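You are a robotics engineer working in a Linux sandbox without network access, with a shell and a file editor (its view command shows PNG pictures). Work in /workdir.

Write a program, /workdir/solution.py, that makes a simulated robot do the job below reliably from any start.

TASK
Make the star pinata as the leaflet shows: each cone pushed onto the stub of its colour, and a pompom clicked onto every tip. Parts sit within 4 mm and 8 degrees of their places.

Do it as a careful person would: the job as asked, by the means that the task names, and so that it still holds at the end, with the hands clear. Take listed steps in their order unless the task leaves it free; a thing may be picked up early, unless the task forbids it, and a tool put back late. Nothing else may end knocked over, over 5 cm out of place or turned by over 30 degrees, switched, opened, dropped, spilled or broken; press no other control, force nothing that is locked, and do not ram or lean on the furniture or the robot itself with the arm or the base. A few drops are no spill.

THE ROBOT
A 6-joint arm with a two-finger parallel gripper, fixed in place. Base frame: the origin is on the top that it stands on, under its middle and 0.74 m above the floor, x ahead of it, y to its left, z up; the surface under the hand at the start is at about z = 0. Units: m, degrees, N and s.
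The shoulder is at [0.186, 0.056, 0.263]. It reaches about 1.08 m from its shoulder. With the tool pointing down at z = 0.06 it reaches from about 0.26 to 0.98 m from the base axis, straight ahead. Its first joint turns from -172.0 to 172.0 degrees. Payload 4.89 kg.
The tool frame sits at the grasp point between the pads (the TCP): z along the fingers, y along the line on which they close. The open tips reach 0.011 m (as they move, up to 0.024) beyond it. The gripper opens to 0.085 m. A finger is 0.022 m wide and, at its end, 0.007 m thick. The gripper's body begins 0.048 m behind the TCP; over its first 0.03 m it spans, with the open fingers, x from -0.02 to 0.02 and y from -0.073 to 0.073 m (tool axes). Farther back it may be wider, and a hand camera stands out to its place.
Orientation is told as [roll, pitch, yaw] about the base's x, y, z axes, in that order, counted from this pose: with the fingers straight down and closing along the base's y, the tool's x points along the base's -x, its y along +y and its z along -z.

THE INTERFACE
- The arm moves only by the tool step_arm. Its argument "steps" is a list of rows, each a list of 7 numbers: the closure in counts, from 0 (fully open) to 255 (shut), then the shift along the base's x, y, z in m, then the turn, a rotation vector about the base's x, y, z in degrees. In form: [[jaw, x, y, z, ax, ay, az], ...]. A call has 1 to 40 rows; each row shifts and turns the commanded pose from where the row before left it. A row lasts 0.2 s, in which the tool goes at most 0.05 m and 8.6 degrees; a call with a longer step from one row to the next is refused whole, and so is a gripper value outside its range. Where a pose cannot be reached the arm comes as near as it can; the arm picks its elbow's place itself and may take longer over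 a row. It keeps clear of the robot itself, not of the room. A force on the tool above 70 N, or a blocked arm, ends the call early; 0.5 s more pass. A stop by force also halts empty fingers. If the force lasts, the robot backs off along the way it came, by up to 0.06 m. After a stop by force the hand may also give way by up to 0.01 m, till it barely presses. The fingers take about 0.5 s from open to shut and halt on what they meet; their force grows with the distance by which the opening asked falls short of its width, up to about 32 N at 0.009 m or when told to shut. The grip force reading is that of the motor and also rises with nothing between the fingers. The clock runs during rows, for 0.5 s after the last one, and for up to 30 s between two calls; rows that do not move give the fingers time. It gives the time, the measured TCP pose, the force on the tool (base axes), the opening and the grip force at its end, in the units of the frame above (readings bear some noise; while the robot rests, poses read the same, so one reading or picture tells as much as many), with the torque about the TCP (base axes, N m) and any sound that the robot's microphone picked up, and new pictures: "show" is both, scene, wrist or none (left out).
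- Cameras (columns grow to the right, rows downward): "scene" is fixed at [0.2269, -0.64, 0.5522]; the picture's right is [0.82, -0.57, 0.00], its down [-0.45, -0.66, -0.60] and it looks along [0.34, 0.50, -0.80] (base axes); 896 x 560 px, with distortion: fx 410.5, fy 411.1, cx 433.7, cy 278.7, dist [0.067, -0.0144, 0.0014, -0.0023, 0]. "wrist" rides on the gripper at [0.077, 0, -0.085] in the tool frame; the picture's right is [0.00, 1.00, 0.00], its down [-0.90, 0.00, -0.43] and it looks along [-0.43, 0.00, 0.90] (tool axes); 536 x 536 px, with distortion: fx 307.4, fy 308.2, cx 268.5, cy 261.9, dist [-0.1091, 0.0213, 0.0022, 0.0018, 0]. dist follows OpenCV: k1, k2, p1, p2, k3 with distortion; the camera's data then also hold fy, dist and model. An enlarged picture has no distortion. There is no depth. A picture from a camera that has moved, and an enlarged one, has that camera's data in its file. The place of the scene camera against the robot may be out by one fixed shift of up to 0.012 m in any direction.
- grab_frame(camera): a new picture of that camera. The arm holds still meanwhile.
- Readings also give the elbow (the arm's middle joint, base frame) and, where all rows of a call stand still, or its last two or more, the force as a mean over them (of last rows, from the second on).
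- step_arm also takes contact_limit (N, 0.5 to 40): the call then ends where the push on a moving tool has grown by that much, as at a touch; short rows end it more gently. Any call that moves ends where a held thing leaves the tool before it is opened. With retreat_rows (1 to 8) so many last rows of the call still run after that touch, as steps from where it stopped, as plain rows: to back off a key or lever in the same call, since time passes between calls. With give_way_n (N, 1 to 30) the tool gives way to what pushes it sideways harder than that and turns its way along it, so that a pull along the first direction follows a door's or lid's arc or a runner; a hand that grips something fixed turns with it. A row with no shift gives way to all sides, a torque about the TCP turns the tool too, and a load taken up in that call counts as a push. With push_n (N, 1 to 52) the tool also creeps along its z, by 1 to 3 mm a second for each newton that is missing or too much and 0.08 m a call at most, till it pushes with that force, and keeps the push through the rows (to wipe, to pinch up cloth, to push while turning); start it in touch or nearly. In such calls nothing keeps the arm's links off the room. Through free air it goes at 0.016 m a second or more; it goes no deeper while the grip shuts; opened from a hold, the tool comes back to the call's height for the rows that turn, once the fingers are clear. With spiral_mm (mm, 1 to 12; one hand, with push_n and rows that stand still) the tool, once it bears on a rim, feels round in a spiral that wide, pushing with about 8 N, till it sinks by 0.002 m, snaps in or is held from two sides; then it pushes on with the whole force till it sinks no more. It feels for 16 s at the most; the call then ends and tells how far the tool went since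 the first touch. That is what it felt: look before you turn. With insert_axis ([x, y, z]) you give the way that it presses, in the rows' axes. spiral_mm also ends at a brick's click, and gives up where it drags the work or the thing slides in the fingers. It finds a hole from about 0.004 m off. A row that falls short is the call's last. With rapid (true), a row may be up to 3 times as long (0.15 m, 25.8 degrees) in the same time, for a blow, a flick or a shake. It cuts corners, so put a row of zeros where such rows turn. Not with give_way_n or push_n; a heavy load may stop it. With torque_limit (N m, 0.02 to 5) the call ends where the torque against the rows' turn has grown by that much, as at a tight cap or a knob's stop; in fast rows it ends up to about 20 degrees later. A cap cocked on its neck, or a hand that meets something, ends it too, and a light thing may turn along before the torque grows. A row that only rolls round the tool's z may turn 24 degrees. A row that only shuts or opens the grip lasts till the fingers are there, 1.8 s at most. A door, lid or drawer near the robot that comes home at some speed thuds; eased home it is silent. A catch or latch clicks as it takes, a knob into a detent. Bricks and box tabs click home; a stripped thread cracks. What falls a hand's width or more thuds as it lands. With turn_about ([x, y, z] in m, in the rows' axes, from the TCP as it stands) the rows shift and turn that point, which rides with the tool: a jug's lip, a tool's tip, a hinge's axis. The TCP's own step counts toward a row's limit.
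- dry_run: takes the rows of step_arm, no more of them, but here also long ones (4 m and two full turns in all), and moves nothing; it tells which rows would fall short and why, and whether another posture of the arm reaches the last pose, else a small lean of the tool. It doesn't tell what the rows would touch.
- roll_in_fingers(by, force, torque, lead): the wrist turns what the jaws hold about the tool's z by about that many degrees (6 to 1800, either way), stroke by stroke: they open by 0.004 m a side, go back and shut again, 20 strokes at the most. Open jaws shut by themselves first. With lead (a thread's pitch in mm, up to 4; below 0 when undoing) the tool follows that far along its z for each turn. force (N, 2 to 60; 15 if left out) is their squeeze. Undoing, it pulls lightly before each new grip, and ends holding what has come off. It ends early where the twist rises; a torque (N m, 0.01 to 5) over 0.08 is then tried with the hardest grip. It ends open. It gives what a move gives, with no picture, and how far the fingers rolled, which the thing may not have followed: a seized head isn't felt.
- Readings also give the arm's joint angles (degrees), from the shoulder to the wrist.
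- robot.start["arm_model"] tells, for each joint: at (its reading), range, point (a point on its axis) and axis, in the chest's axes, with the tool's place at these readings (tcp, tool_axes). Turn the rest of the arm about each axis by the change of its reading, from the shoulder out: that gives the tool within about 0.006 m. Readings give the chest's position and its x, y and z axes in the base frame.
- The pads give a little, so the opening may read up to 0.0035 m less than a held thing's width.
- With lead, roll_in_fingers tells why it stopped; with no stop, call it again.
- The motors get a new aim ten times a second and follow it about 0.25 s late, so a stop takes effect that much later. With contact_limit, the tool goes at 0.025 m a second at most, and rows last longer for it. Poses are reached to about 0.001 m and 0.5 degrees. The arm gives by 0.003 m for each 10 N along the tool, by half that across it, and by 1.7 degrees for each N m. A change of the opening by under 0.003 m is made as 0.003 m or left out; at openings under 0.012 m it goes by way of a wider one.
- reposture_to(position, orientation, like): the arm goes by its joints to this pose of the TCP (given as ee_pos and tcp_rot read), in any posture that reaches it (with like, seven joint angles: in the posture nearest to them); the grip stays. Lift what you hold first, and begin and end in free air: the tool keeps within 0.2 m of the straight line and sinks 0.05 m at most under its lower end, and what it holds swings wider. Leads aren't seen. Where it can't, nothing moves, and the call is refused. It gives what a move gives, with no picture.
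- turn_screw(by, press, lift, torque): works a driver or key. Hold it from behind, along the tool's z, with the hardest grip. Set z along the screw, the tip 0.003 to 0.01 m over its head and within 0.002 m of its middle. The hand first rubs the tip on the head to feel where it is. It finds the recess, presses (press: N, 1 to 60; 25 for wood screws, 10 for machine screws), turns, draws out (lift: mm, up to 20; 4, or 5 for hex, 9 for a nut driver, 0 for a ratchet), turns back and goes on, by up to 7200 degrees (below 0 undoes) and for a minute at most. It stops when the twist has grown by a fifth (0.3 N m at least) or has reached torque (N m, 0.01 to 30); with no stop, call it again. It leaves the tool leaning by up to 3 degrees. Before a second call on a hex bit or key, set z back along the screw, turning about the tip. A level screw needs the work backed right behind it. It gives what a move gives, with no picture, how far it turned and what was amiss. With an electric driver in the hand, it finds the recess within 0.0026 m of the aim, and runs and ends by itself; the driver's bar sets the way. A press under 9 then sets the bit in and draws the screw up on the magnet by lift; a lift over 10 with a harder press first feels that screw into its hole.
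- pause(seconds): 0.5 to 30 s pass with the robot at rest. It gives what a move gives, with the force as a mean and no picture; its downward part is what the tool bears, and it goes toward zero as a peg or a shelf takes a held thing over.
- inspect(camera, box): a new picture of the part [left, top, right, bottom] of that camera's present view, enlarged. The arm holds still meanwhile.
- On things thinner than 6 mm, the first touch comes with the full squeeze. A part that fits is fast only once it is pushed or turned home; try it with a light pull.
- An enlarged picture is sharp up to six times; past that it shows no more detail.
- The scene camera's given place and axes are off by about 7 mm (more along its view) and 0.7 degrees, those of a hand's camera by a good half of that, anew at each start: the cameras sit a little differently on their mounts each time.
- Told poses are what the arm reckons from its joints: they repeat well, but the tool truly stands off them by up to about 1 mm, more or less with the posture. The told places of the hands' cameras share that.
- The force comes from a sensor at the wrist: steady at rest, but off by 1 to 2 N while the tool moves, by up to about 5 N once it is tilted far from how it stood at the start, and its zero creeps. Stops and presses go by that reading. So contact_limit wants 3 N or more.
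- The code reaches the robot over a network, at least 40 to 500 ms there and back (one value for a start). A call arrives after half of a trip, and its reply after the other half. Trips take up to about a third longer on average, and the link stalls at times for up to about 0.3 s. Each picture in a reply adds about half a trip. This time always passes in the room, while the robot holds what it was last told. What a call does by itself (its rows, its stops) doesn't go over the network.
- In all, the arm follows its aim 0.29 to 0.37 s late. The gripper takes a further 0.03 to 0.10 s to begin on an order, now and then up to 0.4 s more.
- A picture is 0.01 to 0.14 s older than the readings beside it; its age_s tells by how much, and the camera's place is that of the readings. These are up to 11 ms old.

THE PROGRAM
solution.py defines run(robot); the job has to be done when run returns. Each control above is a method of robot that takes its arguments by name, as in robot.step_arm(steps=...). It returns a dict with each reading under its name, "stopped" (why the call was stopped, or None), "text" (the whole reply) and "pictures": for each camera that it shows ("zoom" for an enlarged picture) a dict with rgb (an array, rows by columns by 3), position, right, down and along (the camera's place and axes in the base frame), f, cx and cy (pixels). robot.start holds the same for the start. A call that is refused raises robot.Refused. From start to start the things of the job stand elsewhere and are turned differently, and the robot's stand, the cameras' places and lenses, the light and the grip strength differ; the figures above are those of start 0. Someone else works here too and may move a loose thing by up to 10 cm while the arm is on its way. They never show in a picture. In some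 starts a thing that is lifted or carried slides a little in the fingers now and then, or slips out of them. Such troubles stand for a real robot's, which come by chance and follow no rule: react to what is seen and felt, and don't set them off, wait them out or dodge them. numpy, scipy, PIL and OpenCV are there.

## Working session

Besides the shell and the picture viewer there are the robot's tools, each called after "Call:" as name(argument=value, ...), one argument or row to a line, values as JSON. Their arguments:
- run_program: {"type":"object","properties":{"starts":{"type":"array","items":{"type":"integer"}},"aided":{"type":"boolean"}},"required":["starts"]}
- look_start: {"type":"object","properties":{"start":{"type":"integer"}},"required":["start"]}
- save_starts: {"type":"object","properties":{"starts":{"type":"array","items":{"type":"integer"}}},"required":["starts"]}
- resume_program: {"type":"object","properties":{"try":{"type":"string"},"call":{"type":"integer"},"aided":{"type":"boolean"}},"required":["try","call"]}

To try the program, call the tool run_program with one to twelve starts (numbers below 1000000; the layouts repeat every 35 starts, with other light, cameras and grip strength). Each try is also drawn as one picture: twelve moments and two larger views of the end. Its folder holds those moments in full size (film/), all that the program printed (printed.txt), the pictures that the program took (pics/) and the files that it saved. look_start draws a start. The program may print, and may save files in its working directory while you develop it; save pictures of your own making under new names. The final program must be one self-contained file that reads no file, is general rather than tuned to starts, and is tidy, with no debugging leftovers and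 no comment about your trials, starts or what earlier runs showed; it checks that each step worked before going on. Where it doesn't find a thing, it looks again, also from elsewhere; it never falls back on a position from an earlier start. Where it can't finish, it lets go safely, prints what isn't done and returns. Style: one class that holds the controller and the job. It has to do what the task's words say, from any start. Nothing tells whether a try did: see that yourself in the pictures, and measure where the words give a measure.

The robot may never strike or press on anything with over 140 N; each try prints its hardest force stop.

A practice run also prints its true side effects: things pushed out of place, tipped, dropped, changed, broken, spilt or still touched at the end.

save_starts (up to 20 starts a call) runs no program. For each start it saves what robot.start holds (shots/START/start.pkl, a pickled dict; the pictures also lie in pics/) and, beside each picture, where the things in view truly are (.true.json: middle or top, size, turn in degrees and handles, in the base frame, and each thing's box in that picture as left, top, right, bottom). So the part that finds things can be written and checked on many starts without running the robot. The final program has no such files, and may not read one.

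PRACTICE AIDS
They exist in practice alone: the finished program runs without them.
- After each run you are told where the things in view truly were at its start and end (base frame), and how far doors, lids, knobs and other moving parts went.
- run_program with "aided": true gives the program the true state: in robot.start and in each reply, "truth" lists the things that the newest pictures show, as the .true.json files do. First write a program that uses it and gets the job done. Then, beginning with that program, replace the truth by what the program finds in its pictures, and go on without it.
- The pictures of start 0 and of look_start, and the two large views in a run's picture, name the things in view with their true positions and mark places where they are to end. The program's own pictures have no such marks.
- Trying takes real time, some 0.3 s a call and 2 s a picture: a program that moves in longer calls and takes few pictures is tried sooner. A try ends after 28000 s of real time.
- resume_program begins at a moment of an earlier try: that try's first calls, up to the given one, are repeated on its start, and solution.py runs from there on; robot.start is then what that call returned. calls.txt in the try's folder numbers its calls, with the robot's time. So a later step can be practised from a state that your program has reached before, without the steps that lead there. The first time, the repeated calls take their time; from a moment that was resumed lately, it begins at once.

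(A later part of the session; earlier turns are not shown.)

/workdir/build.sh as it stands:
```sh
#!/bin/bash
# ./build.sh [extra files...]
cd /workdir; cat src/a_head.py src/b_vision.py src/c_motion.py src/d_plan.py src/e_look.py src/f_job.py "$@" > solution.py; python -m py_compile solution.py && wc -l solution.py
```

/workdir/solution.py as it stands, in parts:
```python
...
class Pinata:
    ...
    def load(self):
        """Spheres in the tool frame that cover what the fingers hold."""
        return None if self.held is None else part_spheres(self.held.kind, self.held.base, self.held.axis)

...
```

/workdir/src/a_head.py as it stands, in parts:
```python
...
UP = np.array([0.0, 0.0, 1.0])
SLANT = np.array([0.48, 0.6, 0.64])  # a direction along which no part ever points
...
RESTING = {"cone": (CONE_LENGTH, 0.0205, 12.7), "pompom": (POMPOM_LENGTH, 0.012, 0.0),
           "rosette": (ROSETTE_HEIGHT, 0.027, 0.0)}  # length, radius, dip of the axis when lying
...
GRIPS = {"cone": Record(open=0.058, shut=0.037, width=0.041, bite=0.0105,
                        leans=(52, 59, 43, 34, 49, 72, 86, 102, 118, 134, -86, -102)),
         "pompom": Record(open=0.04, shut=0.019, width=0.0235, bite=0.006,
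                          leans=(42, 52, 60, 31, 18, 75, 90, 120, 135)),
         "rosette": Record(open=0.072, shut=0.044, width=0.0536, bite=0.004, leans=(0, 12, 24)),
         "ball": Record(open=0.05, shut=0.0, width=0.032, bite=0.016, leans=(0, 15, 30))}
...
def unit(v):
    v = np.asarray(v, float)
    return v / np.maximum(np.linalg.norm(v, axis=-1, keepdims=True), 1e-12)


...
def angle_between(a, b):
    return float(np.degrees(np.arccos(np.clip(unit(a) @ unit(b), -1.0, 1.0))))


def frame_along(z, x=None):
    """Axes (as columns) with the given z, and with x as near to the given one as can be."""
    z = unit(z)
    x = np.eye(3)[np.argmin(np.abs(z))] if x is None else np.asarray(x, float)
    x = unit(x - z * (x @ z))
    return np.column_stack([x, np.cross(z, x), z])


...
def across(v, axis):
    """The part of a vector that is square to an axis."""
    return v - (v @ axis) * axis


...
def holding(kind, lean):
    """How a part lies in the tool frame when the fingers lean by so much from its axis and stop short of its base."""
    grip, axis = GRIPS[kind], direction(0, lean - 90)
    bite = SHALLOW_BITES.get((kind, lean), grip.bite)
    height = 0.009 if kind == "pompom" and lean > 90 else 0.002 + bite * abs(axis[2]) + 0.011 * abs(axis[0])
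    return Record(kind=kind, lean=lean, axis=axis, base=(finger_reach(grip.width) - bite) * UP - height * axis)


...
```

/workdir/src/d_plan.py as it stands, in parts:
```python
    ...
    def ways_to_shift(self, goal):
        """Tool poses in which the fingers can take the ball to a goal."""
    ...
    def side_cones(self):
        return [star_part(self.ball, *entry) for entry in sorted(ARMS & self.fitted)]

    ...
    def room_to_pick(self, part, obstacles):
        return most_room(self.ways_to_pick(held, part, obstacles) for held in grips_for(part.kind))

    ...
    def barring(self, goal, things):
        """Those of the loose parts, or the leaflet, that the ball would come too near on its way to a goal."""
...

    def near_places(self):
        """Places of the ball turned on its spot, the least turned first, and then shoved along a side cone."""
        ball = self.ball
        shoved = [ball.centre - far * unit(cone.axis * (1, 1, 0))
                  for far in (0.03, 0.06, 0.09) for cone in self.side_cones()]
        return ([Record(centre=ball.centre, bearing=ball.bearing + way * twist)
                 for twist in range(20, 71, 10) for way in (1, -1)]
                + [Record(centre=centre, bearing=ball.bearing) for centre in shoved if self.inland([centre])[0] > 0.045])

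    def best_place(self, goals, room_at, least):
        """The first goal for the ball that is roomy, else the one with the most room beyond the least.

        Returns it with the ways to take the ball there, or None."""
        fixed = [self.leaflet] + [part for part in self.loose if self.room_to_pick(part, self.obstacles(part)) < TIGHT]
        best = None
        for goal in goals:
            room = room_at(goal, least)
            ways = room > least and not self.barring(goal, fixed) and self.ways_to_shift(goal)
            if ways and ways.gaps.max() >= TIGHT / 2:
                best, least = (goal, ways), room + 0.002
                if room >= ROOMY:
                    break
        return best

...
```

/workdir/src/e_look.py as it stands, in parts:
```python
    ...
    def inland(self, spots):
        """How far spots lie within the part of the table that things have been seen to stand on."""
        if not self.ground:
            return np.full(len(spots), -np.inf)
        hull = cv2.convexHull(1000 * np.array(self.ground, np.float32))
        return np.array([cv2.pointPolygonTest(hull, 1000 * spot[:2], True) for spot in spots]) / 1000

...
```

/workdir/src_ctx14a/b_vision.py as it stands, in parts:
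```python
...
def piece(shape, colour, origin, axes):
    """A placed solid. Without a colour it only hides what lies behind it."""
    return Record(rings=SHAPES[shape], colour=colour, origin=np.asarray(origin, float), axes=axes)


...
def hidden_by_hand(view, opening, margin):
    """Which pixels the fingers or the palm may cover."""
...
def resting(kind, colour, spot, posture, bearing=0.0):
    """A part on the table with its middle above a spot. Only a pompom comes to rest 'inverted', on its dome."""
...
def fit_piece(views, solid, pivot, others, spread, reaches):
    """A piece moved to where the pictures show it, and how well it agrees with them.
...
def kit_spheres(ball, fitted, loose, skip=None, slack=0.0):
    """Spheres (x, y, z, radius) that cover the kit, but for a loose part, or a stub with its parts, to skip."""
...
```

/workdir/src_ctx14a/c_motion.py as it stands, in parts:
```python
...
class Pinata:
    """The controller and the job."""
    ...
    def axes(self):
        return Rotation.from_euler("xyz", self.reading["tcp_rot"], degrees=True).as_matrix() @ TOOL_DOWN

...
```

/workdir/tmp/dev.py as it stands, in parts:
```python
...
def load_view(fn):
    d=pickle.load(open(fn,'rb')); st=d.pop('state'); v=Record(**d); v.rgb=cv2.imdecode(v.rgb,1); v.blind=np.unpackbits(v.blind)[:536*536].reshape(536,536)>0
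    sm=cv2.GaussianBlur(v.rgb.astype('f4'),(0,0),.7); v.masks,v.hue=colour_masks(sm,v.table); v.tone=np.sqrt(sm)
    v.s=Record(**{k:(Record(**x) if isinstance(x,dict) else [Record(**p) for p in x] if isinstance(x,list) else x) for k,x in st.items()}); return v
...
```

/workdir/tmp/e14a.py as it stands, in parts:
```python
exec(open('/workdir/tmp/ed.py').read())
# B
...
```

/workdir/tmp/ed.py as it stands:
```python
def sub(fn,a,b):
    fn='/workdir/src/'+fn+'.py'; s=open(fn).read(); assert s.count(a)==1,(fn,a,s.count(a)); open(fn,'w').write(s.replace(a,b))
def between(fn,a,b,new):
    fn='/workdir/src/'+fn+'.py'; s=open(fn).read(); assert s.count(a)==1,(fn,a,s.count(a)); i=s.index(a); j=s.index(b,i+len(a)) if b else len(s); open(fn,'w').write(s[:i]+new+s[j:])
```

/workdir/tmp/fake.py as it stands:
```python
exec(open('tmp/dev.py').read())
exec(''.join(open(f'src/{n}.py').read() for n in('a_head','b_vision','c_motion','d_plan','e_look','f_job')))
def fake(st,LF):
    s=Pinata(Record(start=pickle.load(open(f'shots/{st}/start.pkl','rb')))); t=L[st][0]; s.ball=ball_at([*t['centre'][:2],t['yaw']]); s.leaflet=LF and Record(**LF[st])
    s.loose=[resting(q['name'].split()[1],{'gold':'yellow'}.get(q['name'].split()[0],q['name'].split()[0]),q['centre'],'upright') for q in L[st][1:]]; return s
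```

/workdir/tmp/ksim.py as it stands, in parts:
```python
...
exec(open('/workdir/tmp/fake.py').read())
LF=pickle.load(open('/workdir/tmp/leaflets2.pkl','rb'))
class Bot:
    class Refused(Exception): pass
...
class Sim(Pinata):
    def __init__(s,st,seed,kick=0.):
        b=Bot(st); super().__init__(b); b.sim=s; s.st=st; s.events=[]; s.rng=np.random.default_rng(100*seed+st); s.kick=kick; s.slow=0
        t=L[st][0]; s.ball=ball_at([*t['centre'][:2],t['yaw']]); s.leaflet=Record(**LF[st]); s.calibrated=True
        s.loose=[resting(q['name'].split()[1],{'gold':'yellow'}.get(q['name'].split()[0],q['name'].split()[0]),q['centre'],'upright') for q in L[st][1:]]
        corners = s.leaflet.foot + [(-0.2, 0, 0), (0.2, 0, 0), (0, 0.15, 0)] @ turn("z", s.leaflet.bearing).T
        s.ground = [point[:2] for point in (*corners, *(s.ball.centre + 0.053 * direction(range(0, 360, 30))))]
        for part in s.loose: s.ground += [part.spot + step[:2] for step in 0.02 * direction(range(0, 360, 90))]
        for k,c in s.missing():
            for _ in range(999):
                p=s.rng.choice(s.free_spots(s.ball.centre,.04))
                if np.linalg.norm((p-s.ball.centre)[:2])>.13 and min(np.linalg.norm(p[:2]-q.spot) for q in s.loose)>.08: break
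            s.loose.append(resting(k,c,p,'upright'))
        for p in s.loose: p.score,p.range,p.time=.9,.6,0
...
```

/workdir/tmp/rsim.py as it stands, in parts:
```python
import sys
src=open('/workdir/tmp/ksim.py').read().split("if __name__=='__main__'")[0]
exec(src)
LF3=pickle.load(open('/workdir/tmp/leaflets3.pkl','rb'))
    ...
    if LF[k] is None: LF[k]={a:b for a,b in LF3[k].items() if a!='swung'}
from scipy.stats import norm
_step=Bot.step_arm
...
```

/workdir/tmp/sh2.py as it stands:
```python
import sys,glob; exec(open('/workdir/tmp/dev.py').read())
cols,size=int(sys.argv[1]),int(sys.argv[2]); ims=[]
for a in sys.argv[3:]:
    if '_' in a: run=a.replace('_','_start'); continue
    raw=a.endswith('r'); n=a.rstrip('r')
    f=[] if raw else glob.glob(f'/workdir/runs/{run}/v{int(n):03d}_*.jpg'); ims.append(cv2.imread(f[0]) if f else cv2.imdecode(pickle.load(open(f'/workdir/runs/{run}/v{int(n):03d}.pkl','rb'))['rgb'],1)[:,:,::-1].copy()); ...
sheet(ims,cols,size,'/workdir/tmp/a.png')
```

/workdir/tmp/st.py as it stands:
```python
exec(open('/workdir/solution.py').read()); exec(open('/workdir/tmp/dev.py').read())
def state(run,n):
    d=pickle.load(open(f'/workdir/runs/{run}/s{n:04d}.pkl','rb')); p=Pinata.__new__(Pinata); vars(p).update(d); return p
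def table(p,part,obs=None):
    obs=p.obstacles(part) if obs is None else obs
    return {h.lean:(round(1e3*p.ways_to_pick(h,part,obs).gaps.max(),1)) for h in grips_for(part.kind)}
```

```bash
cd /workdir && python - <<'EOF'
s=open('/workdir/tmp/ksim.py').read()
s=s.replace("LF=pickle.load(open('/workdir/tmp/leaflets2.pkl','rb'))\n","LF=pickle.load(open('/workdir/tmp/leaflets2.pkl','rb')); LF3=pickle.load(open('/workdir/tmp/leaflets3.pkl','rb'))\nfor k in LF3: LF[k]={a:b for a,b in LF3[k].items() if a!='swung'}\n")
s=s.replace("{'gold':'yellow'}.get(q['name'].split()[0],q['name'].split()[0])","q['name'].split()[0]")
open('/workdir/tmp/ksim.py','w').write(s)
s=open('/workdir/tmp/rsim.py').read()
i=s.index("LF3="); j=s.index("from scipy.stats")
open('/workdir/tmp/rsim.py','w').write(s[:i]+s[j:])
EOF
grep -n "" solution.py | sed -n 1348p; grep -E "call|pick |SETB|fit |click" runs/068_start150/log.txt | tail -42 | cut -c1-130; tail -40 runs/067_start150/calls.txt | head -5; cat runs/067_start150/printed.txt | cut -c1-400 | tail -30
```

```text
1348:                + [Record(centre=centre, bearing=ball.bearing) for centre in shoved if self.inland([centre])[0] > 0.045])
[1202] ---- call 794 fitted 10 clicked 1
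[1211] click ('purple', 0.006)
[1223] ---- call 806 fitted 10 clicked 2
[1236] pick ('pompom', 'white', 'upright', [958.5, -375.9], 42, ('red',))
[1241]   refit 136 [0.2, 0.7] share 0.86 upright 0
[1250] pick -> (0.0236, 17.0)
[1250] fit ('pompom', 'red')
[1293] ---- call 856 fitted 11 clicked 2
[1299] click ('red', 0.006)
[1310] ---- call 868 fitted 11 clicked 3
[1324] pick ('pompom', 'white', 'upright', [93.4, -428.0], 52, ('green',))
[1330]   refit 147 [0.3, 0.5] share 0.88 upright 0
[1342] pick -> (0.0236, 16.5)
[1342] fit ('pompom', 'green')
[1390] ---- call 922 fitted 12 clicked 3
[1396] click ('green', 0.006)
[1409] ---- call 934 fitted 12 clicked 4
[1421] pick ('pompom', 'white', 'upright', [669.7, -403.4], 52, ('yellow',))
[1427]   refit 158 [-0.0, 0.3] share 0.94 upright 0
[1435] pick -> (0.0236, 16.7)
[1435] fit ('pompom', 'yellow')
[1481] ---- call 984 fitted 13 clicked 4
[1487] click ('yellow', 0.006)
[1497] ---- call 993 fitted 13 clicked 5
[1510] pick ('pompom', 'white', 'upright', [751.1, -370.9], 52, ('orange',))
[1518]   refit 169 [-0.6, 0.4] share 0.95 upright 0
[1529] pick -> (0.0236, 16.7)
[1529] fit ('pompom', 'orange')
[1573] ---- call 1045 fitted 14 clicked 5
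[1579] click ('orange', 0.006)
[1590] ---- call 1056 fitted 14 clicked 6
[1602] pick ('pompom', 'white', 'upright', [567.2, -412.6], 60, ('blue',))
[1608]   refit 180 [0.0, -0.7] share 0.87 upright 0
[1620] pick -> (0.0239, 18.0)
[1620] fit ('pompom', 'blue')
[1662] ---- call 1108 fitted 15 clicked 6
[1668] click ('blue', 0.006)
[1674] SETBACK the pompom has not clicked ['advance:2106', 'advance:2016', 'g:2113', 'click:1848']
[1674] ---- call 1116 fitted 15 clicked 6
[1680] click ('blue', 0.009000000000000001)
[1690] ---- call 1124 fitted 15 clicked 7
[1704] ---- call 1132 fitted 15 clicked 7
1168 1777.1 s inspect
1169 1781.6 s step_arm
1170 1782.7 s pause
1171 1782.8 s grab_frame
1172 1784.3 s pause
Not finished, as no pompom can be reached. Not done: pompom on blue.
```

```bash
cd /workdir && cat tmp/pl.py; grep -nE "rapid|snap" runs/067_start150/calls.txt | cut -c1-150 | tail; wc -l runs/067_start150/calls.txt; sed -n 1040,1075p runs/067_start150/calls.txt | cut -c1-140
```

```text
import sys,glob,json,os,numpy as np
run=sys.argv[1].replace('_','_start'); a,b=int(sys.argv[2]),int(sys.argv[3])
calls=[l.split() for l in open(f'/workdir/runs/{run}/calls.txt') if l[0].isdigit()]
cs=[c for c in calls if c[3] in('grab_frame','inspect')]
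fs=sorted([f for f in glob.glob(f'/workdir/runs/{run}/pics/*.json') if not os.path.basename(f).startswith('000')],key=lambda f:int(os.path.basename(f).split('_')[0]))
print(len(cs),len(fs))
last=0
for c,f in zip(cs,fs):
    j=json.load(open(f)); n=int(os.path.basename(f).split('_')[0])
    if a<=int(c[0])<=b: print(c[0],'+%d'%(int(c[0])-last),os.path.basename(f)[:-5],'%.2f,%.2f,%.2f'%tuple(j['position']),end=' | ')
    last=int(c[0])
1207 runs/067_start150/calls.txt
1040 1586.4 s step_arm
1041 1588.0 s step_arm
1042 1589.6 s step_arm
1043 1591.2 s step_arm
1044 1592.9 s step_arm
1045 1594.5 s step_arm
1046 1596.1 s step_arm
1047 1597.3 s step_arm
1048 1599.3 s step_arm
1049 1602.7 s step_arm
1050 1603.9 s pause
1051 1604.0 s grab_frame
1052 1605.4 s pause
1053 1605.5 s inspect
1054 1610.3 s step_arm
1055 1611.3 s step_arm
1056 1612.4 s step_arm
1057 1613.4 s step_arm
1058 1614.4 s step_arm
1059 1615.4 s step_arm
1060 1617.7 s step_arm
1061 1621.5 s step_arm
1062 1622.6 s pause
1063 1622.7 s grab_frame
1064 1624.2 s pause
1065 1624.3 s inspect
1066 1629.0 s step_arm
1067 1630.1 s pause
1068 1630.2 s grab_frame
1069 1631.5 s pause
1070 1631.6 s inspect
1071 1636.0 s step_arm
1072 1637.1 s pause
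1073 1637.2 s grab_frame
1074 1638.7 s pause
1075 1638.9 s inspect
```

```bash
cd /workdir && cat > tmp/e14b.py <<'EOF'
exec(open('/workdir/tmp/ed.py').read())
between('d_plan','    def near_places(self','    def best_place','''    def near_places(self):
        """Places of the ball turned on its spot, the least turned first, and then shoved along a side cone."""
        centre, bearing = self.ball.centre, self.ball.bearing
        shoved = [centre - far * unit(cone.axis * (1, 1, 0)) for far in (0.03, 0.06, 0.09) for cone in self.side_cones()]
        return ([Record(centre=centre, bearing=bearing + way * twist) for twist in range(20, 71, 10) for way in (1, -1)]
                + [Record(centre=spot, bearing=bearing) for spot in shoved if self.inland([spot])[0] > 0.045])

''')
sub('d_plan','''        shoved = [centre - far * unit(cone.axis * (1, 1, 0)) for far in (0.03, 0.06, 0.09) for cone in self.side_cones()]
''','''        shoved = [centre - far * unit(across(cone.axis, UP))
                  for far in (0.03, 0.06, 0.09) for cone in self.side_cones()]
''')
EOF
python tmp/e14b.py && ./build.sh && python tmp/lint.py | tail -1 && cat > tmp/q2.py <<'EOF'
exec(open('/workdir/tmp/st.py').read())
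d=pickle.load(open('/workdir/runs/068_start150/s1056.pkl','rb'))
print(d['ball'],[(q.kind,q.spot) for q in d['loose']])
q=resting('pompom','white',np.array([1.036,-0.327]),'upright'); q.score,q.range=.8,.45
d['loose']=[q]; d['ball'].centre[:2]=(.61,-.31); d['n']=1060
pickle.dump(d,open('/workdir/tmp/resume.pkl','wb'))
p=Pinata.__new__(Pinata); vars(p).update(d); part=q
print(table(p,part))
for g in p.near_places():
    print(((g.centre-p.ball.centre)[:2]*1e3).round(),round(g.bearing-p.ball.bearing),'pick',round(1e3*p.room_to_pick(part,kit_spheres(g,p.fitted,[])),1),len(p.barring(g,[p.leaflet])),round(1e3*p.ways_to_shift(g).gaps.max(),1))
EOF
python tmp/q2.py; ./build.sh src/z_debug.py
```

```text
2085 solution.py
long lines []
namespace(centre=array([ 0.6125, -0.3088,  0.098 ]), bearing=np.float64(185.16903271735256)) [('pompom', array([ 0.566 , -0.4124]))]
{42: np.float64(-22.8), 52: np.float64(-29.8), 60: np.float64(-40.6), 31: np.float64(3.4), 18: np.float64(-1000.0), 75: np.float64(-82.7), 90: np.float64(-1000.0), 120: np.float64(-1000.0), 135: np.float64(-1000.0)}
[0. 0.] 20 pick 3.4 0 43.1
[0. 0.] -20 pick 3.4 0 43.1
[0. 0.] 30 pick 3.4 0 43.1
[0. 0.] -30 pick 3.4 0 43.1
[0. 0.] 40 pick 3.4 0 43.1
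[0. 0.] -40 pick 3.4 0 43.1
[0. 0.] 50 pick 3.4 0 43.1
[0. 0.] -50 pick 3.4 0 43.1
[0. 0.] 60 pick 3.4 0 43.1
[0. 0.] -60 pick 3.4 0 43.1
[0. 0.] 70 pick 3.4 0 43.1
[0. 0.] -70 pick 3.4 0 43.1
[-17.  25.] 0 pick -8.1 0 65.3
[-13. -27.] 0 pick 5.4 0 81.3
[-30.  -3.] 0 pick 5.4 0 77.1
[ 17. -25.] 0 pick 3.8 0 81.3
[30.  3.] 0 pick -8.4 0 81.3
[13. 27.] 0 pick -2.9 0 81.3
[-35.  49.] 0 pick 2.6 0 65.3
[-25. -54.] 0 pick 8.2 0 81.3
[-60.  -5.] 0 pick 5.4 0 77.1
[ 35. -49.] 0 pick -1.1 0 81.3
[60.  5.] 0 pick -16.4 0 81.3
[25. 54.] 0 pick 1.7 0 81.3
[-52.  74.] 0 pick 14.0 0 65.3
[-38. -82.] 0 pick 10.7 0 81.3
[-90.  -8.] 0 pick 6.1 0 77.1
[ 52. -74.] 0 pick 5.4 0 81.3
[90.  8.] 0 pick -15.2 0 81.3
[38. 82.] 0 pick 14.0 0 81.3
2215 solution.py
```

Call:
resume_program(
  try="067_start150",
  call=1060,
)

```text
start 150: the program ran to its end; ended at 1769 s after 102 calls; force stops 0; side effects: none; picture: runs/070_start150/film.png
truly, at the start (base frame, m): pinata ball middle [0.767, -0.249, 0.092], turned -164.0 degrees; red cone middle [1.055, -0.17, 0.05], turned 78.0 degrees; yellow cone middle [0.477, -0.183, 0.05], turned 144.0 degrees; blue cone middle [0.585, -0.262, 0.05], turned 4.0 degrees; orange cone middle [0.284, -0.493, 0.05], turned -40.0 degrees; green cone middle [0.604, -0.176, 0.05], turned -143.0 degrees; purple cone middle [0.257, -0.228, 0.05], turned 73.0 degrees; pink cone middle [1.053, -0.318, 0.05], turned -34.0 degrees; gold rosette middle [0.309, -0.396, 0.005], turned -51.0 degrees; white pompom middle [0.566, -0.413, 0.013], turned 55.0 degrees; white pompom middle [0.093, -0.428, 0.013], turned -176.0 degrees; white pompom middle [0.509, -0.448, 0.013], turned 49.0 degrees; white pompom middle [0.669, -0.403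, 0.013], turned 139.0 degrees; white pompom middle [0.629, -0.512, 0.013], turned -28.0 degrees; white pompom middle [0.958, -0.375, 0.013], turned 137.0 degrees; white pompom middle [0.75, -0.371, 0.013], turned -21.0 degrees
truly, at the end (base frame, m): pinata ball middle [0.559, -0.238, 0.092], turned -174.0 degrees; red cone middle [0.454, -0.248, 0.117], turned -96.0 degrees; yellow cone middle [0.516, -0.334, 0.117], turned -22.0 degrees; blue cone middle [0.62, -0.324, 0.117], turned -139.0 degrees; orange cone middle [0.664, -0.227, 0.117], turned 107.0 degrees; green cone middle [0.603, -0.142, 0.117], turned 144.0 degrees; purple cone middle [0.498, -0.153, 0.117], turned 59.0 degrees; pink cone middle [0.559, -0.239, 0.213], turned 17.0 degrees; gold rosette middle [0.559, -0.239, 0.159], turned -21.0 degrees; white pompom middle [0.495, -0.381, 0.125], turned 160.0 degrees; white pompom middle [0.403, -0.252, 0.124], turned -84.0 degrees; white pompom middle [0.559, -0.239, 0.264], turned 59.0 degrees; white pompom middle [0.625, -0.096, 0.124], turned 154.0 degrees; white pompom middle [0.468, -0.111, 0.124], turned 31.0 degrees; white pompom middle [0.649, -0.366, 0.124], turned 40.0 degrees; white pompom middle [0.715, -0.22, 0.123], turned -87.0 degrees
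fitted 15 clicked 7 setbacks 0 pics 196 cpu 8
```

```bash
cd /workdir && grep -E "call|pick |SETB|fit |slide" runs/068_start141/log.txt | sed -n '20,42p' | cut -c1-170; sed -n 540,552p runs/067_start141/calls.txt; cat > tmp/q3.py <<'EOF'
exec(open('/workdir/tmp/st.py').read())
for n in (408,465,522):
    d=pickle.load(open(f'/workdir/runs/068_start141/s{n:04d}.pkl','rb')); print(n,len(d['fitted']),d['ball'],[(q.kind,q.spot.round(3)) for q in d['loose']])
EOF
./build.sh; python tmp/q3.py
```

```text
[423] ---- call 248 fitted 3 clicked 0
[435] pick ('cone', 'blue', 'upright', [399.5, -243.6], 52, ('blue',))
[445]   refit 52 [-0.5, -0.5] share 0.95 upright 0
[454] pick -> (0.0403, 7.2)
[454] fit ('cone', 'blue')
[507]   slide 19.6/20.0 True end(h,v) [0.2, 0.2] 8(-0.2,-0.2):0.9(0.1,1.2) 11(-0.3,0.3):0.7(1.1,-0.4) 23(0.2,0.2):3.2(-0.2,0.1)
[510] ---- call 301 fitted 4 clicked 0
[524] pick ('cone', 'orange', 'upright', [338.4, -789.4], 52, ('orange',))
[532]   refit 60 [-0.7, 0.2] share 0.97 upright 0
[545] pick -> (0.0403, 8.1)
[545] fit ('cone', 'orange')
[599]   slide 19.5/20.0 True end(h,v) [0.4, 0.8] 5(0.4,0.1):1.3(-1.6,0.3) 6(0.2,-0.1):0.7(1.9,2.0) 7(0.2,0.3):1.5(1.9,1.9) 17(0.9,0.6):0.3(-1.7,-0.6) 22(0.4,0.8):2.3(0.2,
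[602] ---- call 358 fitted 5 clicked 0
[616] pick ('cone', 'yellow', 'upright', [475.2, -955.4], 52, ('yellow',))
[630]   refit 68 [0.4, -0.4] share 0.99 upright 0
[638] pick -> (0.04, 6.9)
[638] fit ('cone', 'yellow')
[689]   slide 20.6/20.0 True end(h,v) [-0.6, 1.0] 1(-0.3,-0.9):0.5(-0.1,1.0) 3(-0.5,0.4):0.7(0.1,0.8) 3(0.2,0.4):0.9(-0.3,0.5) 4(-0.4,-0.5):0.7(-0.5,0.7) 5(-0.6,-0.1):2.2
[692] ---- call 408 fitted 6 clicked 0
[704] pick ('rosette', 'gold', 'upright', [487.8, -730.8], 0, ('pink',))
[708]   refit 76 [-1.0, -0.4] share 0.81 upright 0
[718] pick -> (0.0535, 26.5)
[718] fit ('rosette', 'pink')
540 901.3 s step_arm
541 902.9 s step_arm
542 904.6 s step_arm
543 906.3 s step_arm
544 908.0 s step_arm
545 909.7 s step_arm
546 911.4 s step_arm
547 912.7 s step_arm
548 915.6 s step_arm
549 916.9 s pause
550 917.1 s grab_frame
551 918.8 s pause
552 919.1 s inspect
2085 solution.py
408 6 namespace(centre=array([ 0.5055, -0.4625,  0.098 ]), bearing=np.float64(343.9541427967942)) [('cone', array([ 0.547, -0.252])), ('pompom', array([ 0.307, -0.416])), ('pompom', array([ 0.245, -0.327])), ('pompom', array([ 0.375, -0.146])), ('pompom', array([ 0.447, -0.112])), ('pompom', array([ 0.409, -0.78 ])), ('pompom', array([ 0.479, -0.826])), ('pompom', array([ 0.565, -0.704])), ('rosette', array([ 0.488, -0.73 ]))]
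465 7 namespace(centre=array([ 0.505 , -0.4624,  0.098 ]), bearing=np.float64(343.89823282702946)) [('cone', array([ 0.547, -0.252])), ('pompom', array([ 0.245, -0.327])), ('pompom', array([ 0.375, -0.146])), ('pompom', array([ 0.447, -0.112])), ('pompom', array([ 0.308, -0.415])), ('pompom', array([ 0.566, -0.704])), ('pompom', array([ 0.479, -0.826])), ('pompom', array([ 0.408, -0.782]))]
522 8 namespace(centre=array([ 0.5052, -0.4627,  0.098 ]), bearing=np.float64(343.8845763150589)) [('pompom', array([ 0.245, -0.327])), ('pompom', array([ 0.447, -0.112])), ('pompom', array([ 0.566, -0.704])), ('pompom', array([ 0.479, -0.826])), ('pompom', array([ 0.408, -0.782])), ('pompom', array([ 0.307, -0.415])), ('pompom', array([ 0.373, -0.143]))]
```

```bash
cd /workdir && cat > tmp/q3.py <<'EOF'
import sys
exec(open('/workdir/tmp/st.py').read())
d=pickle.load(open('/workdir/runs/068_start141/s0408.pkl','rb'))
d['loose']=[q for q in d['loose'] if q.kind!='rosette']
h=holding('rosette',0); h.colour='gold'; h.stub='pink'; h.tries=int(sys.argv[1]); h.base=h.base-float(sys.argv[2])*UP
d['held']=h; d['opening']=GRIPS['rosette'].shut; d['n']=547
pickle.dump(d,open('/workdir/tmp/resume.pkl','wb'))
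EOF
python tmp/q3.py 1 0
cat > tmp/stop_fit8.py <<'EOF'
_adv2=Pinata.advance
def advance2(s):
    if len(s.fitted)>=8: return False
    return _adv2(s)
Pinata.advance=advance2
EOF
./build.sh src/z_debug.py tmp/stop_fit8.py
```

```text
2220 solution.py
```

Call:
resume_program(
  try="067_start141",
  call=547,
)

```text
start 141: the program ran to its end; ended at 1165 s after 161 calls; force stops 0; side effects: none; picture: runs/071_start141/film.png
truly, at the start (base frame, m): pinata ball middle [0.523, -0.483, 0.092], turned -45.0 degrees; red cone middle [0.353, -0.493, 0.05], turned -86.0 degrees; yellow cone middle [0.475, -0.956, 0.05], turned -41.0 degrees; blue cone middle [0.399, -0.244, 0.05], turned -155.0 degrees; orange cone middle [0.337, -0.79, 0.05], turned -107.0 degrees; green cone middle [0.371, -0.37, 0.05], turned 115.0 degrees; purple cone middle [0.282, -0.699, 0.05], turned 20.0 degrees; pink cone middle [0.546, -0.252, 0.05], turned 125.0 degrees; gold rosette middle [0.486, -0.732, 0.005], turned 118.0 degrees; white pompom middle [0.478, -0.826, 0.013], turned 72.0 degrees; white pompom middle [0.563, -0.705, 0.013], turned 123.0 degrees; white pompom middle [0.407, -0.782, 0.013], turned -70.0 degrees; white pompom middle [0.446, -0.113, 0.013], turned -86.0 degrees; white pompom middle [0.306, -0.416, 0.013], turned 51.0 degrees; white pompom middle [0.245, -0.328, 0.013], turned -117.0 degrees; white pompom middle [0.373, -0.147, 0.013], turned -51.0 degrees
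truly, at the end (base frame, m): pinata ball middle [0.504, -0.461, 0.092], turned -14.0 degrees; red cone middle [0.606, -0.488, 0.117], turned -115.0 degrees; yellow cone middle [0.577, -0.386, 0.117], turned 93.0 degrees; blue cone middle [0.474, -0.36, 0.117], turned -153.0 degrees; orange cone middle [0.402, -0.436, 0.118], turned -106.0 degrees; green cone middle [0.43, -0.536, 0.117], turned -49.0 degrees; purple cone middle [0.532, -0.562, 0.118], turned 23.0 degrees; pink cone middle [0.504, -0.461, 0.213], turned 122.0 degrees; gold rosette middle [0.503, -0.461, 0.159], turned 112.0 degrees; white pompom middle [0.478, -0.826, 0.013], turned 72.0 degrees; white pompom middle [0.563, -0.705, 0.013], turned 123.0 degrees; white pompom middle [0.407, -0.782, 0.013], turned -70.0 degrees; white pompom middle [0.446, -0.113, 0.013], turned -86.0 degrees; white pompom middle [0.306, -0.416, 0.013], turned 51.0 degrees; white pompom middle [0.245, -0.328, 0.013], turned -117.0 degrees; white pompom middle [0.373, -0.147, 0.013], turned -51.0 degrees
fitted 8 clicked 0 setbacks 1 pics 92 cpu 6
```

```bash
cd /workdir && cut -c1-330 runs/071_start141/log.txt
```

```text
[913] ---- call 547 fitted 6 clicked 0
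[919] look_at_ball -> (74, [504.3, -460.5], 345.7, 8)
[919] fit ('rosette', 'pink')
[921]   fit_piece gold [75] shift [-3.5, 0.3, -0.6] tilt 0.0 share 0.43
[930]   fit_piece pink [76, 77] shift [0.1, -0.2, 0.6] tilt 0.2 share 0.85
[932]   fit_piece gold [78] shift [-1.0, 1.0, 0.7] tilt 0.3 share 0.53
[974]   slide 5.6/29.0 True end(h,v) [0.6, 0.5] 9(0.8,0.0):3.1(0.0,0.1) 9(-0.1,0.6):5.0(0.3,0.5) 9(0.2,0.5):3.0(0.5,-0.0) 9(-0.8,1.0):5.1(0.2,0.4) 9(0.7,-0.4):4.6(-0.1,0.6) 9(-0.3,0.8):4.9(-1.5,0.3) 9(0.2,0.3):3.7(0.5,0.6) 9(-0.6,0.8):5.3(-0.9,1.7) 9(0.1,0.2):5.1(2.5,-0.1) 9(-0.5,1.3):3.4(-0.3,0.4) 9(0.6,0.5):5.0(0.5,-0.9)
[991]   slide-off -3.6/29.0 False end(h,v) [0.2, 0.2] -0(0.0,0.0):3.2(0.0,-0.1)
[992] SETBACK the rosette does not go on ['advance:2134', 'advance:2039', 'g:2141', 'fit:1841']
[992] ---- call 599 fitted 6 clicked 0
[999] look_at_ball -> (80, [504.2, -460.6], 345.7, 8)
[999] fit ('rosette', 'pink')
[1001]   fit_piece gold [81] shift [1.0, -0.8, 0.9] tilt 0.0 share 0.46
[1010]   fit_piece pink [82, 83] shift [0.3, -0.2, 0.5] tilt 0.0 share 0.85
[1012]   fit_piece gold [84] shift [-0.1, 0.5, 0.9] tilt 0.3 share 0.77
[1074]   slide 35.5/29.0 True end(h,v) [-0.0, 4.5] 8(-0.0,1.1):0.8(0.2,1.1) 8(-0.2,1.1):5.3(0.9,4.6) 9(0.5,1.4):4.9(0.7,2.2) 9(-0.2,1.6):2.8(-1.6,2.1) 10(1.5,2.2):4.9(0.0,1.7) 10(-0.3,2.5):3.2(0.0,1.7) 28(-0.4,4.2):0.1(1.8,0.8) 39(0.5,4.5):3.1(-1.1,0.4) 39(-0.0,4.5):4.9(-0.7,-1.9)
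[1078] ---- call 654 fitted 7 clicked 0
[1084] look_at_ball -> (86, [504.6, -460.8], 345.7, 8)
[1090] pick ('cone', 'pink', 'upright', [547.7, -251.2], 52, ('pink',))
[1099]   refit 88 [-0.6, -0.2] share 0.98 upright 0
[1105]   landing 0.8 cone 52
[1107] pick -> (0.0403, 7.8)
[1107] fit ('cone', 'pink')
[1108]   fit_piece pink [89] shift [0.2, 1.5, 0.3] tilt 0.3 share 0.99
[1119]   fit_piece pink [90, 91] shift [0.2, 0.9, 0.2] tilt 0.3 share 0.96
[1121]   fit_piece pink [92] shift [0.4, 0.1, 0.3] tilt 0.3 share 0.94
[1161]   slide 19.3/20.0 True end(h,v) [1.4, -1.2] 11(0.3,-0.8):1.1(3.0,0.2) 12(0.6,-0.3):0.8(1.4,-1.6) 16(1.5,-0.2):0.5(-1.3,-0.9) 23(0.4,-1.2):2.5(0.7,1.2) 22(1.3,-1.4):2.6(-0.9,0.6) 22(1.4,-1.2):4.7(0.2,-1.1)
```

```bash
cd /workdir && for d in runs/05[3-9]_* runs/06*; do [ -f $d/log.txt ] && grep -H "fit_piece gold" $d/log.txt | awk -v d=$(basename $d) '{printf "%s ", $NF} END{if(NR) printf "(%s) ", d}'; done; echo; grep -H -A8 "fit ('rosette" runs/05[3-9]_*/log.txt runs/06*/log.txt | grep -E "slide |SETB" | awk '{print $3,$4}' | sort | uniq -c | sort -k2 | awk '{printf "%s x%s; ", $2, $1}'
```

```text
0.91 0.87 (057_start82) 0.79 0.75 (058_start101) 0.81 0.82 (058_start102) 0.96 0.93 (058_start73) 0.93 0.87 (058_start84) 0.90 0.91 (058_start89) 0.94 0.94 (058_start90) 0.85 0.98 (058_start91) 0.67 0.80 (058_start92) 0.91 0.94 (058_start93) 0.89 0.93 (058_start96) 0.98 0.86 (058_start97) 0.93 0.91 (058_start99) 0.86 0.69 (061_start110) 0.79 0.88 (061_start111) 0.90 0.91 (063_start117) 0.93 0.90 (063_start118) 0.89 0.87 (063_start119) 0.80 0.73 (063_start120) 0.92 0.89 (063_start121) 0.86 0.92 (063_start122) 0.95 0.91 (063_start123) 0.94 0.90 (063_start124) 0.92 0.67 (063_start125) 0.94 0.90 (063_start126) 0.86 0.72 (063_start127) 0.87 0.91 (063_start128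) 0.80 0.78 (065_start129) 0.87 0.73 (065_start131) 0.94 0.86 (065_start132) 0.91 0.92 (065_start133) 0.89 0.91 (065_start134) 0.94 0.98 (065_start135) 0.84 0.85 (065_start136) 0.92 0.82 (065_start137) 0.94 0.92 (065_start138) 0.88 0.74 (065_start139) 0.97 0.63 (065_start147) 0.94 0.80 (066_start130) 0.96 0.89 (068_start141) 0.91 0.93 (068_start146) 0.90 0.74 (068_start150) 0.91 0.85 (068_start165) 
27.5/29.0 x1; 27.9/29.0 x1; 28.0/29.0 x1; 28.1/29.0 x2; 28.2/29.0 x6; 28.3/29.0 x9; 28.4/29.0 x8; 28.5/29.0 x3; 28.6/29.0 x8; 28.7/29.0 x6; 28.8/29.0 x4; 28.9/29.0 x7; 29.0/29.0 x3; 29.2/29.0 x1; 29.3/29.0 x1; 29.4/29.0 x1; 29.5/29.0 x1; 30.0/29.0 x1; 33.2/29.0 x1; the x2; 
```

```bash
cd /workdir && python tmp/sh2.py 4 400 071_141 75 78 81 84; sed -n '/^def displaced/,/^def edges_in/p' src/b_vision.py;  sed -n '/^def fit_outlines/,/^def likeness/p' src/b_vision.py
```

```text
def displaced(solid, pivot, x):
    """A piece shifted by x[:3] and turned about a pivot by x[3:]."""
    twist = turn_by(x[3:])
    return Record(rings=solid.rings, colour=solid.colour, origin=pivot + x[:3] + twist @ (solid.origin - pivot),
                  axes=twist @ solid.axes)


def fit_piece(views, solid, pivot, others, spread, reaches):
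    """A piece moved to where the pictures show it, and how well it agrees with them.

    spread tells how far it may be off: across its axis, along it (m) and in tilt (degrees)."""
    def placed(x):
        return displaced(solid, pivot, np.concatenate([solid.axes @ x[:3], solid.axes[:, :2] @ x[3:]]))

    x, share = fit_outlines(lambda x: [(view, [placed(x)] + others) for view in views], np.zeros(5),
                            np.repeat(spread, (2, 1, 2)), reaches)
    return placed(x), share


def edges_in(view, blur):
def fit_outlines(scenes, start, spread, reaches):
    """Moves a model until its outlines lie on those in the pictures.

    scenes(x) lists (view, pieces) for the parameters x, which may stray from start by about spread.
    Returns the parameters and the share of the outlines that agree with the pictures."""
    start, spread = np.array(start, float), np.array(spread, float)
    x, share = start.copy(), 0.0
    for reach in reaches:
        matches = [(k, *match) for k, (view, pieces) in enumerate(scenes(x))
                   for match in match_outlines(view, pieces, reach)]
        if sum(len(match[2]) for match in matches) < 12:
            return x, 0.0

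        def outward(state):
            placed, parts = scenes(state), []
            for k, index, local, normals, _, pixel in matches:
                view, solid = placed[k][0], placed[k][1][index]
                parts.append((project(view, solid.origin + local @ solid.axes.T) * normals).sum(1) * pixel)
            return np.concatenate(parts)

        gaps = np.concatenate([match[4] * match[5] for match in matches])
        pixels = np.concatenate([np.full(len(match[4]), match[5]) for match in matches])
        found, gaps = ~np.isnan(gaps), np.nan_to_num(gaps)
        now = outward(x)
        slope = np.column_stack([(outward(x + 0.01 * s) - now) / 0.01 for s in np.diag(spread)])
        noise, step = np.maximum(np.maximum(pixels, 0.0003), reach / 4), np.zeros(len(x))
        for _ in range(8):
            weight = found / (noise ** 2 + (gaps - slope @ step) ** 2) / 8
            step = np.linalg.solve((slope.T * weight) @ slope + np.eye(len(x)),
                                   (slope.T * weight) @ gaps - (x - start) / spread)
        x = x + step * spread
        share = np.mean(found & (np.abs(gaps - slope @ step) < np.maximum(0.0009, 1.3 * pixels)))
    return x, float(share)


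def likeness(view, solid, hidden):
```

View /workdir/tmp/a.png

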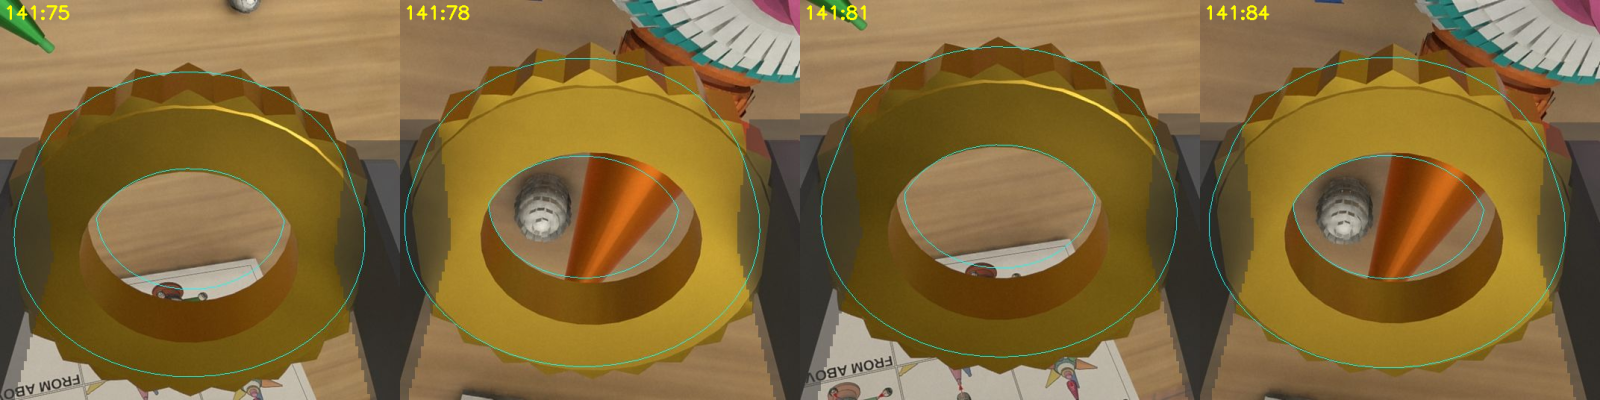

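```bash
cd /workdir && ./build.sh && grep -n "^def " tmp/dev.py && sed -n '/^def loadv/,/^def /p' tmp/dev.py | head -20; cat tmp/sh2.py | head -20
```

```text
2085 solution.py
4:def proj(p,X):
9:def raw_view(p):
15:def truth_pieces(T):
23:def tool_of(r): return np.array(r['ee_pos']),Rotation.from_euler('xyz',r['tcp_rot'],degrees=True).as_matrix()@TOOL_DOWN
24:def balance(st): return TABLE_TINT*130
25:def full_view(p,r,bal=None,margin=None):
29:def draw(v,pieces,k=1):
33:def load_view(fn):
37:def sheet(ims,cols,size,fn='tmp/a.png'):
import sys,glob; exec(open('/workdir/tmp/dev.py').read())
cols,size=int(sys.argv[1]),int(sys.argv[2]); ims=[]
for a in sys.argv[3:]:
    if '_' in a: run=a.replace('_','_start'); continue
    raw=a.endswith('r'); n=a.rstrip('r')
    f=[] if raw else glob.glob(f'/workdir/runs/{run}/v{int(n):03d}_*.jpg'); ims.append(cv2.imread(f[0]) if f else cv2.imdecode(pickle.load(open(f'/workdir/runs/{run}/v{int(n):03d}.pkl','rb'))['rgb'],1)[:,:,::-1].copy()); cv2.putText(ims[-1],run[9:]+':'+n,(5,25),0,.8,(0,255,255),2)
sheet(ims,cols,size,'/workdir/tmp/a.png')
```

```bash
cd /workdir && sed -n 33,37p tmp/dev.py && cat > tmp/q4.py <<'EOF'
exec(open('/workdir/tmp/st.py').read())
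import glob,re
def test(run,n,nominal=False):
    v=load_view(f'/workdir/runs/{run}/v{n:03d}.pkl'); st=v.state; h=Record(**st['held']); tcp,axes=v.tool
    if nominal: h=holding(h.kind,h.lean); h.colour=st['held']['colour']
    v.blind=hidden_by_hand(v,st['width'],0.0015)
    known=piece(h.kind,h.colour,tcp+axes@h.base,frame_along(axes@h.axis,SLANT)); L=RESTING[h.kind][0]; pivot=known.origin+min(.014,L/2)*known.axes[:,2]
    out=f'{run}:{n} '
    for sp,re_ in (((.003,.0005,.3),(.005,.0025,.0012)),((.004,.005,.3),(.007,.005,.0025,.0012)),((.004,.005,5),(.007,.005,.0025,.0012))):
        s,sh=fit_piece([v],known,pivot,[],sp,re_); out+=' | %s %.1f %.2f'%((1e3*(axes.T@(s.origin-tcp)-holding(h.kind,h.lean).base)).round(1),angle_between(s.axes[:,2],known.axes[:,2]),sh)
    print(out)
for n in (75,78,81,84): test('071_start141',n,True)
for d in sorted(glob.glob('/workdir/runs/06[358]_*')):
    try: T=open(d+'/log.txt').read()
    except: continue
    for n,sh in re.findall(r'fit_piece gold \[(\d+)\].*share (\S+)',T):
        if float(sh)<0.8 or int(n)%5==0:
            try: test(d.split('/')[-1],int(n))
            except FileNotFoundError: pass
EOF
python tmp/q4.py
```

```text
def load_view(fn):
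    d=pickle.load(open(fn,'rb')); st=d.pop('state'); v=Record(**d); v.rgb=cv2.imdecode(v.rgb,1); v.blind=np.unpackbits(v.blind)[:536*536].reshape(536,536)>0
    sm=cv2.GaussianBlur(v.rgb.astype('f4'),(0,0),.7); v.masks,v.hue=colour_masks(sm,v.table); v.tone=np.sqrt(sm)
    v.s=Record(**{k:(Record(**x) if isinstance(x,dict) else [Record(**p) for p in x] if isinstance(x,list) else x) for k,x in st.items()}); return v
def sheet(ims,cols,size,fn='tmp/a.png'):Traceback (most recent call last):
  File "/workdir/tmp/q4.py", line 12, in <module>
    for n in (75,78,81,84): test('071_start141',n,True)
                            ~~~~^^^^^^^^^^^^^^^^^^^^^^^
  File "/workdir/tmp/q4.py", line 4, in test
    v=load_view(f'/workdir/runs/{run}/v{n:03d}.pkl'); st=v.state; h=Record(**st['held']); tcp,axes=v.tool
                                                         ^^^^^^^
AttributeError: 'types.SimpleNamespace' object has no attribute 'state'
```

```bash
cd /workdir && sed -i "s/st=v.state; h=Record(\*\*st\['held'\])/st=vars(v.s); h=st['held']/; s/h.colour=st\['held'\]\['colour'\]/h.colour='gold'/" tmp/q4.py && python tmp/q4.py
```

```text
071_start141:75  | [-3.5 -0.7 -0.4] 0.0 0.43 | [ 0.8 -0.7 -7.5] 0.0 0.76 | [ 0.3 -0.7 -7. ] 0.7 0.76
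071_start141:78  | [-3.8 -0.9 -0.6] 0.1 0.49 | [ 0.6 -0.2 -7.1] 0.0 0.93 | [ 0.  -0.2 -6.5] 0.6 0.92
071_start141:81  | [-3.5 -0.8 -0.3] 0.1 0.47 | [ 1.  -0.7 -7.9] 0.1 0.67 | [ 0.4 -0.7 -7.3] 0.8 0.68
071_start141:84  | [-3.6 -0.7 -0.5] 0.1 0.49 | [ 0.7 -0.  -6.9] 0.1 0.93 | [ 0.  -0.1 -6.2] 0.7 0.93
063_start117:80  | [ 0.8 -0.  -0.6] 0.1 0.92 | [ 1.3 -0.1 -1.5] 0.0 0.92 | [ 1.1 -0.1 -1.2] 0.4 0.90
063_start120:100  | [ 0.1 -0.5 -0.8] 0.0 0.72 | [ 2.  -0.6 -4.3] 0.1 0.85 | [ 1.2 -0.6 -3.4] 2.7 0.84
063_start121:80  | [ 0.9 -0.2  0.1] 0.1 0.88 | [ 1.7 -0.3 -1.1] 0.0 0.93 | [ 1.4 -0.3 -0.7] 1.0 0.93
063_start122:85  | [ 0.4  1.1 -0. ] 0.1 0.90 | [ 1.   1.1 -1.1] 0.0 0.80 | [ 0.9  1.  -0.9] 0.2 0.79
063_start125:82  | [ 0.3 -0.7 -0.8] 0.0 0.68 | [ 1.1 -0.6 -2. ] 0.0 0.70 | [ 1.2 -0.5 -2.2] 0.2 0.66
063_start127:89  | [ 0.5 -0.4 -0.9] 0.0 0.74 | [ 1.2 -0.5 -2. ] 0.0 0.86 | [ 1.3 -0.5 -2. ] 0.5 0.84
063_start128:100  | [ 0.5  1.  -0.2] 0.1 0.90 | [ 1.   1.  -0.9] 0.0 0.89 | [ 0.6  1.  -0.5] 0.5 0.90
065_start129:92  | [-0.1 -0.  -0.3] 0.1 0.78 | [ 0.8  0.  -1.6] 0.0 0.91 | [ 0.8  0.  -1.5] 0.3 0.89
065_start131:95  | [ 0.3 -0.1  0. ] 0.2 0.86 | [ 1.2 -0.2 -1.3] 0.0 0.90 | [ 1.  -0.2 -1.1] 0.2 0.91
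065_start131:98  | [-1.3  1.3  0.6] 0.2 0.72 | [-0.   1.2 -1.5] 0.0 0.72 | [-0.4  1.2 -1.1] 0.6 0.70
065_start132:80  | [-0.7  0.7 -0.2] 0.1 0.89 | [-0.2  0.7 -0.9] 0.0 0.84 | [-0.4  0.7 -0.7] 0.3 0.87
065_start138:90  | [-0.   0.  -0.9] 0.1 0.91 | [ 0.5 -0.  -1.5] 0.1 0.89 | [-0.2  0.  -0.6] 1.5 0.92
065_start139:85  | [-0.8  0.  -1.3] 0.1 0.75 | [-0.2 -0.  -2. ] 0.0 0.77 | [-0.2 -0.  -2. ] 0.1 0.77
065_start147:117  | [ 0.4 -0.7 -0.7] 0.1 0.64 | [ 0.8 -0.7 -1.3] 0.0 0.65 | [ 0.7 -0.7 -1.2] 0.2 0.64
068_start141:80  | [ 0.3 -0.4 -0.3] 0.1 0.92 | [ 0.9 -0.3 -1.2] 0.0 0.88 | [ 0.5 -0.4 -0.6] 0.5 0.86
068_start146:90  | [ 0.9  0.1 -0.7] 0.1 0.92 | [ 1.3  0.1 -1.3] 0.0 0.94 | [ 1.6  0.1 -1.7] 0.3 0.92
068_start150:101  | [ 1.3 -0.6 -0.4] 0.1 0.73 | [ 1.9 -0.6 -1.3] 0.0 0.75 | [ 2.  -0.6 -1.5] 0.4 0.75
068_start165:80  | [-0.5  0.7 -0.5] 0.1 0.89 | [ 0.6  0.5 -1.8] 0.1 0.82 | [-0.3  0.6 -0.6] 1.4 0.85
```

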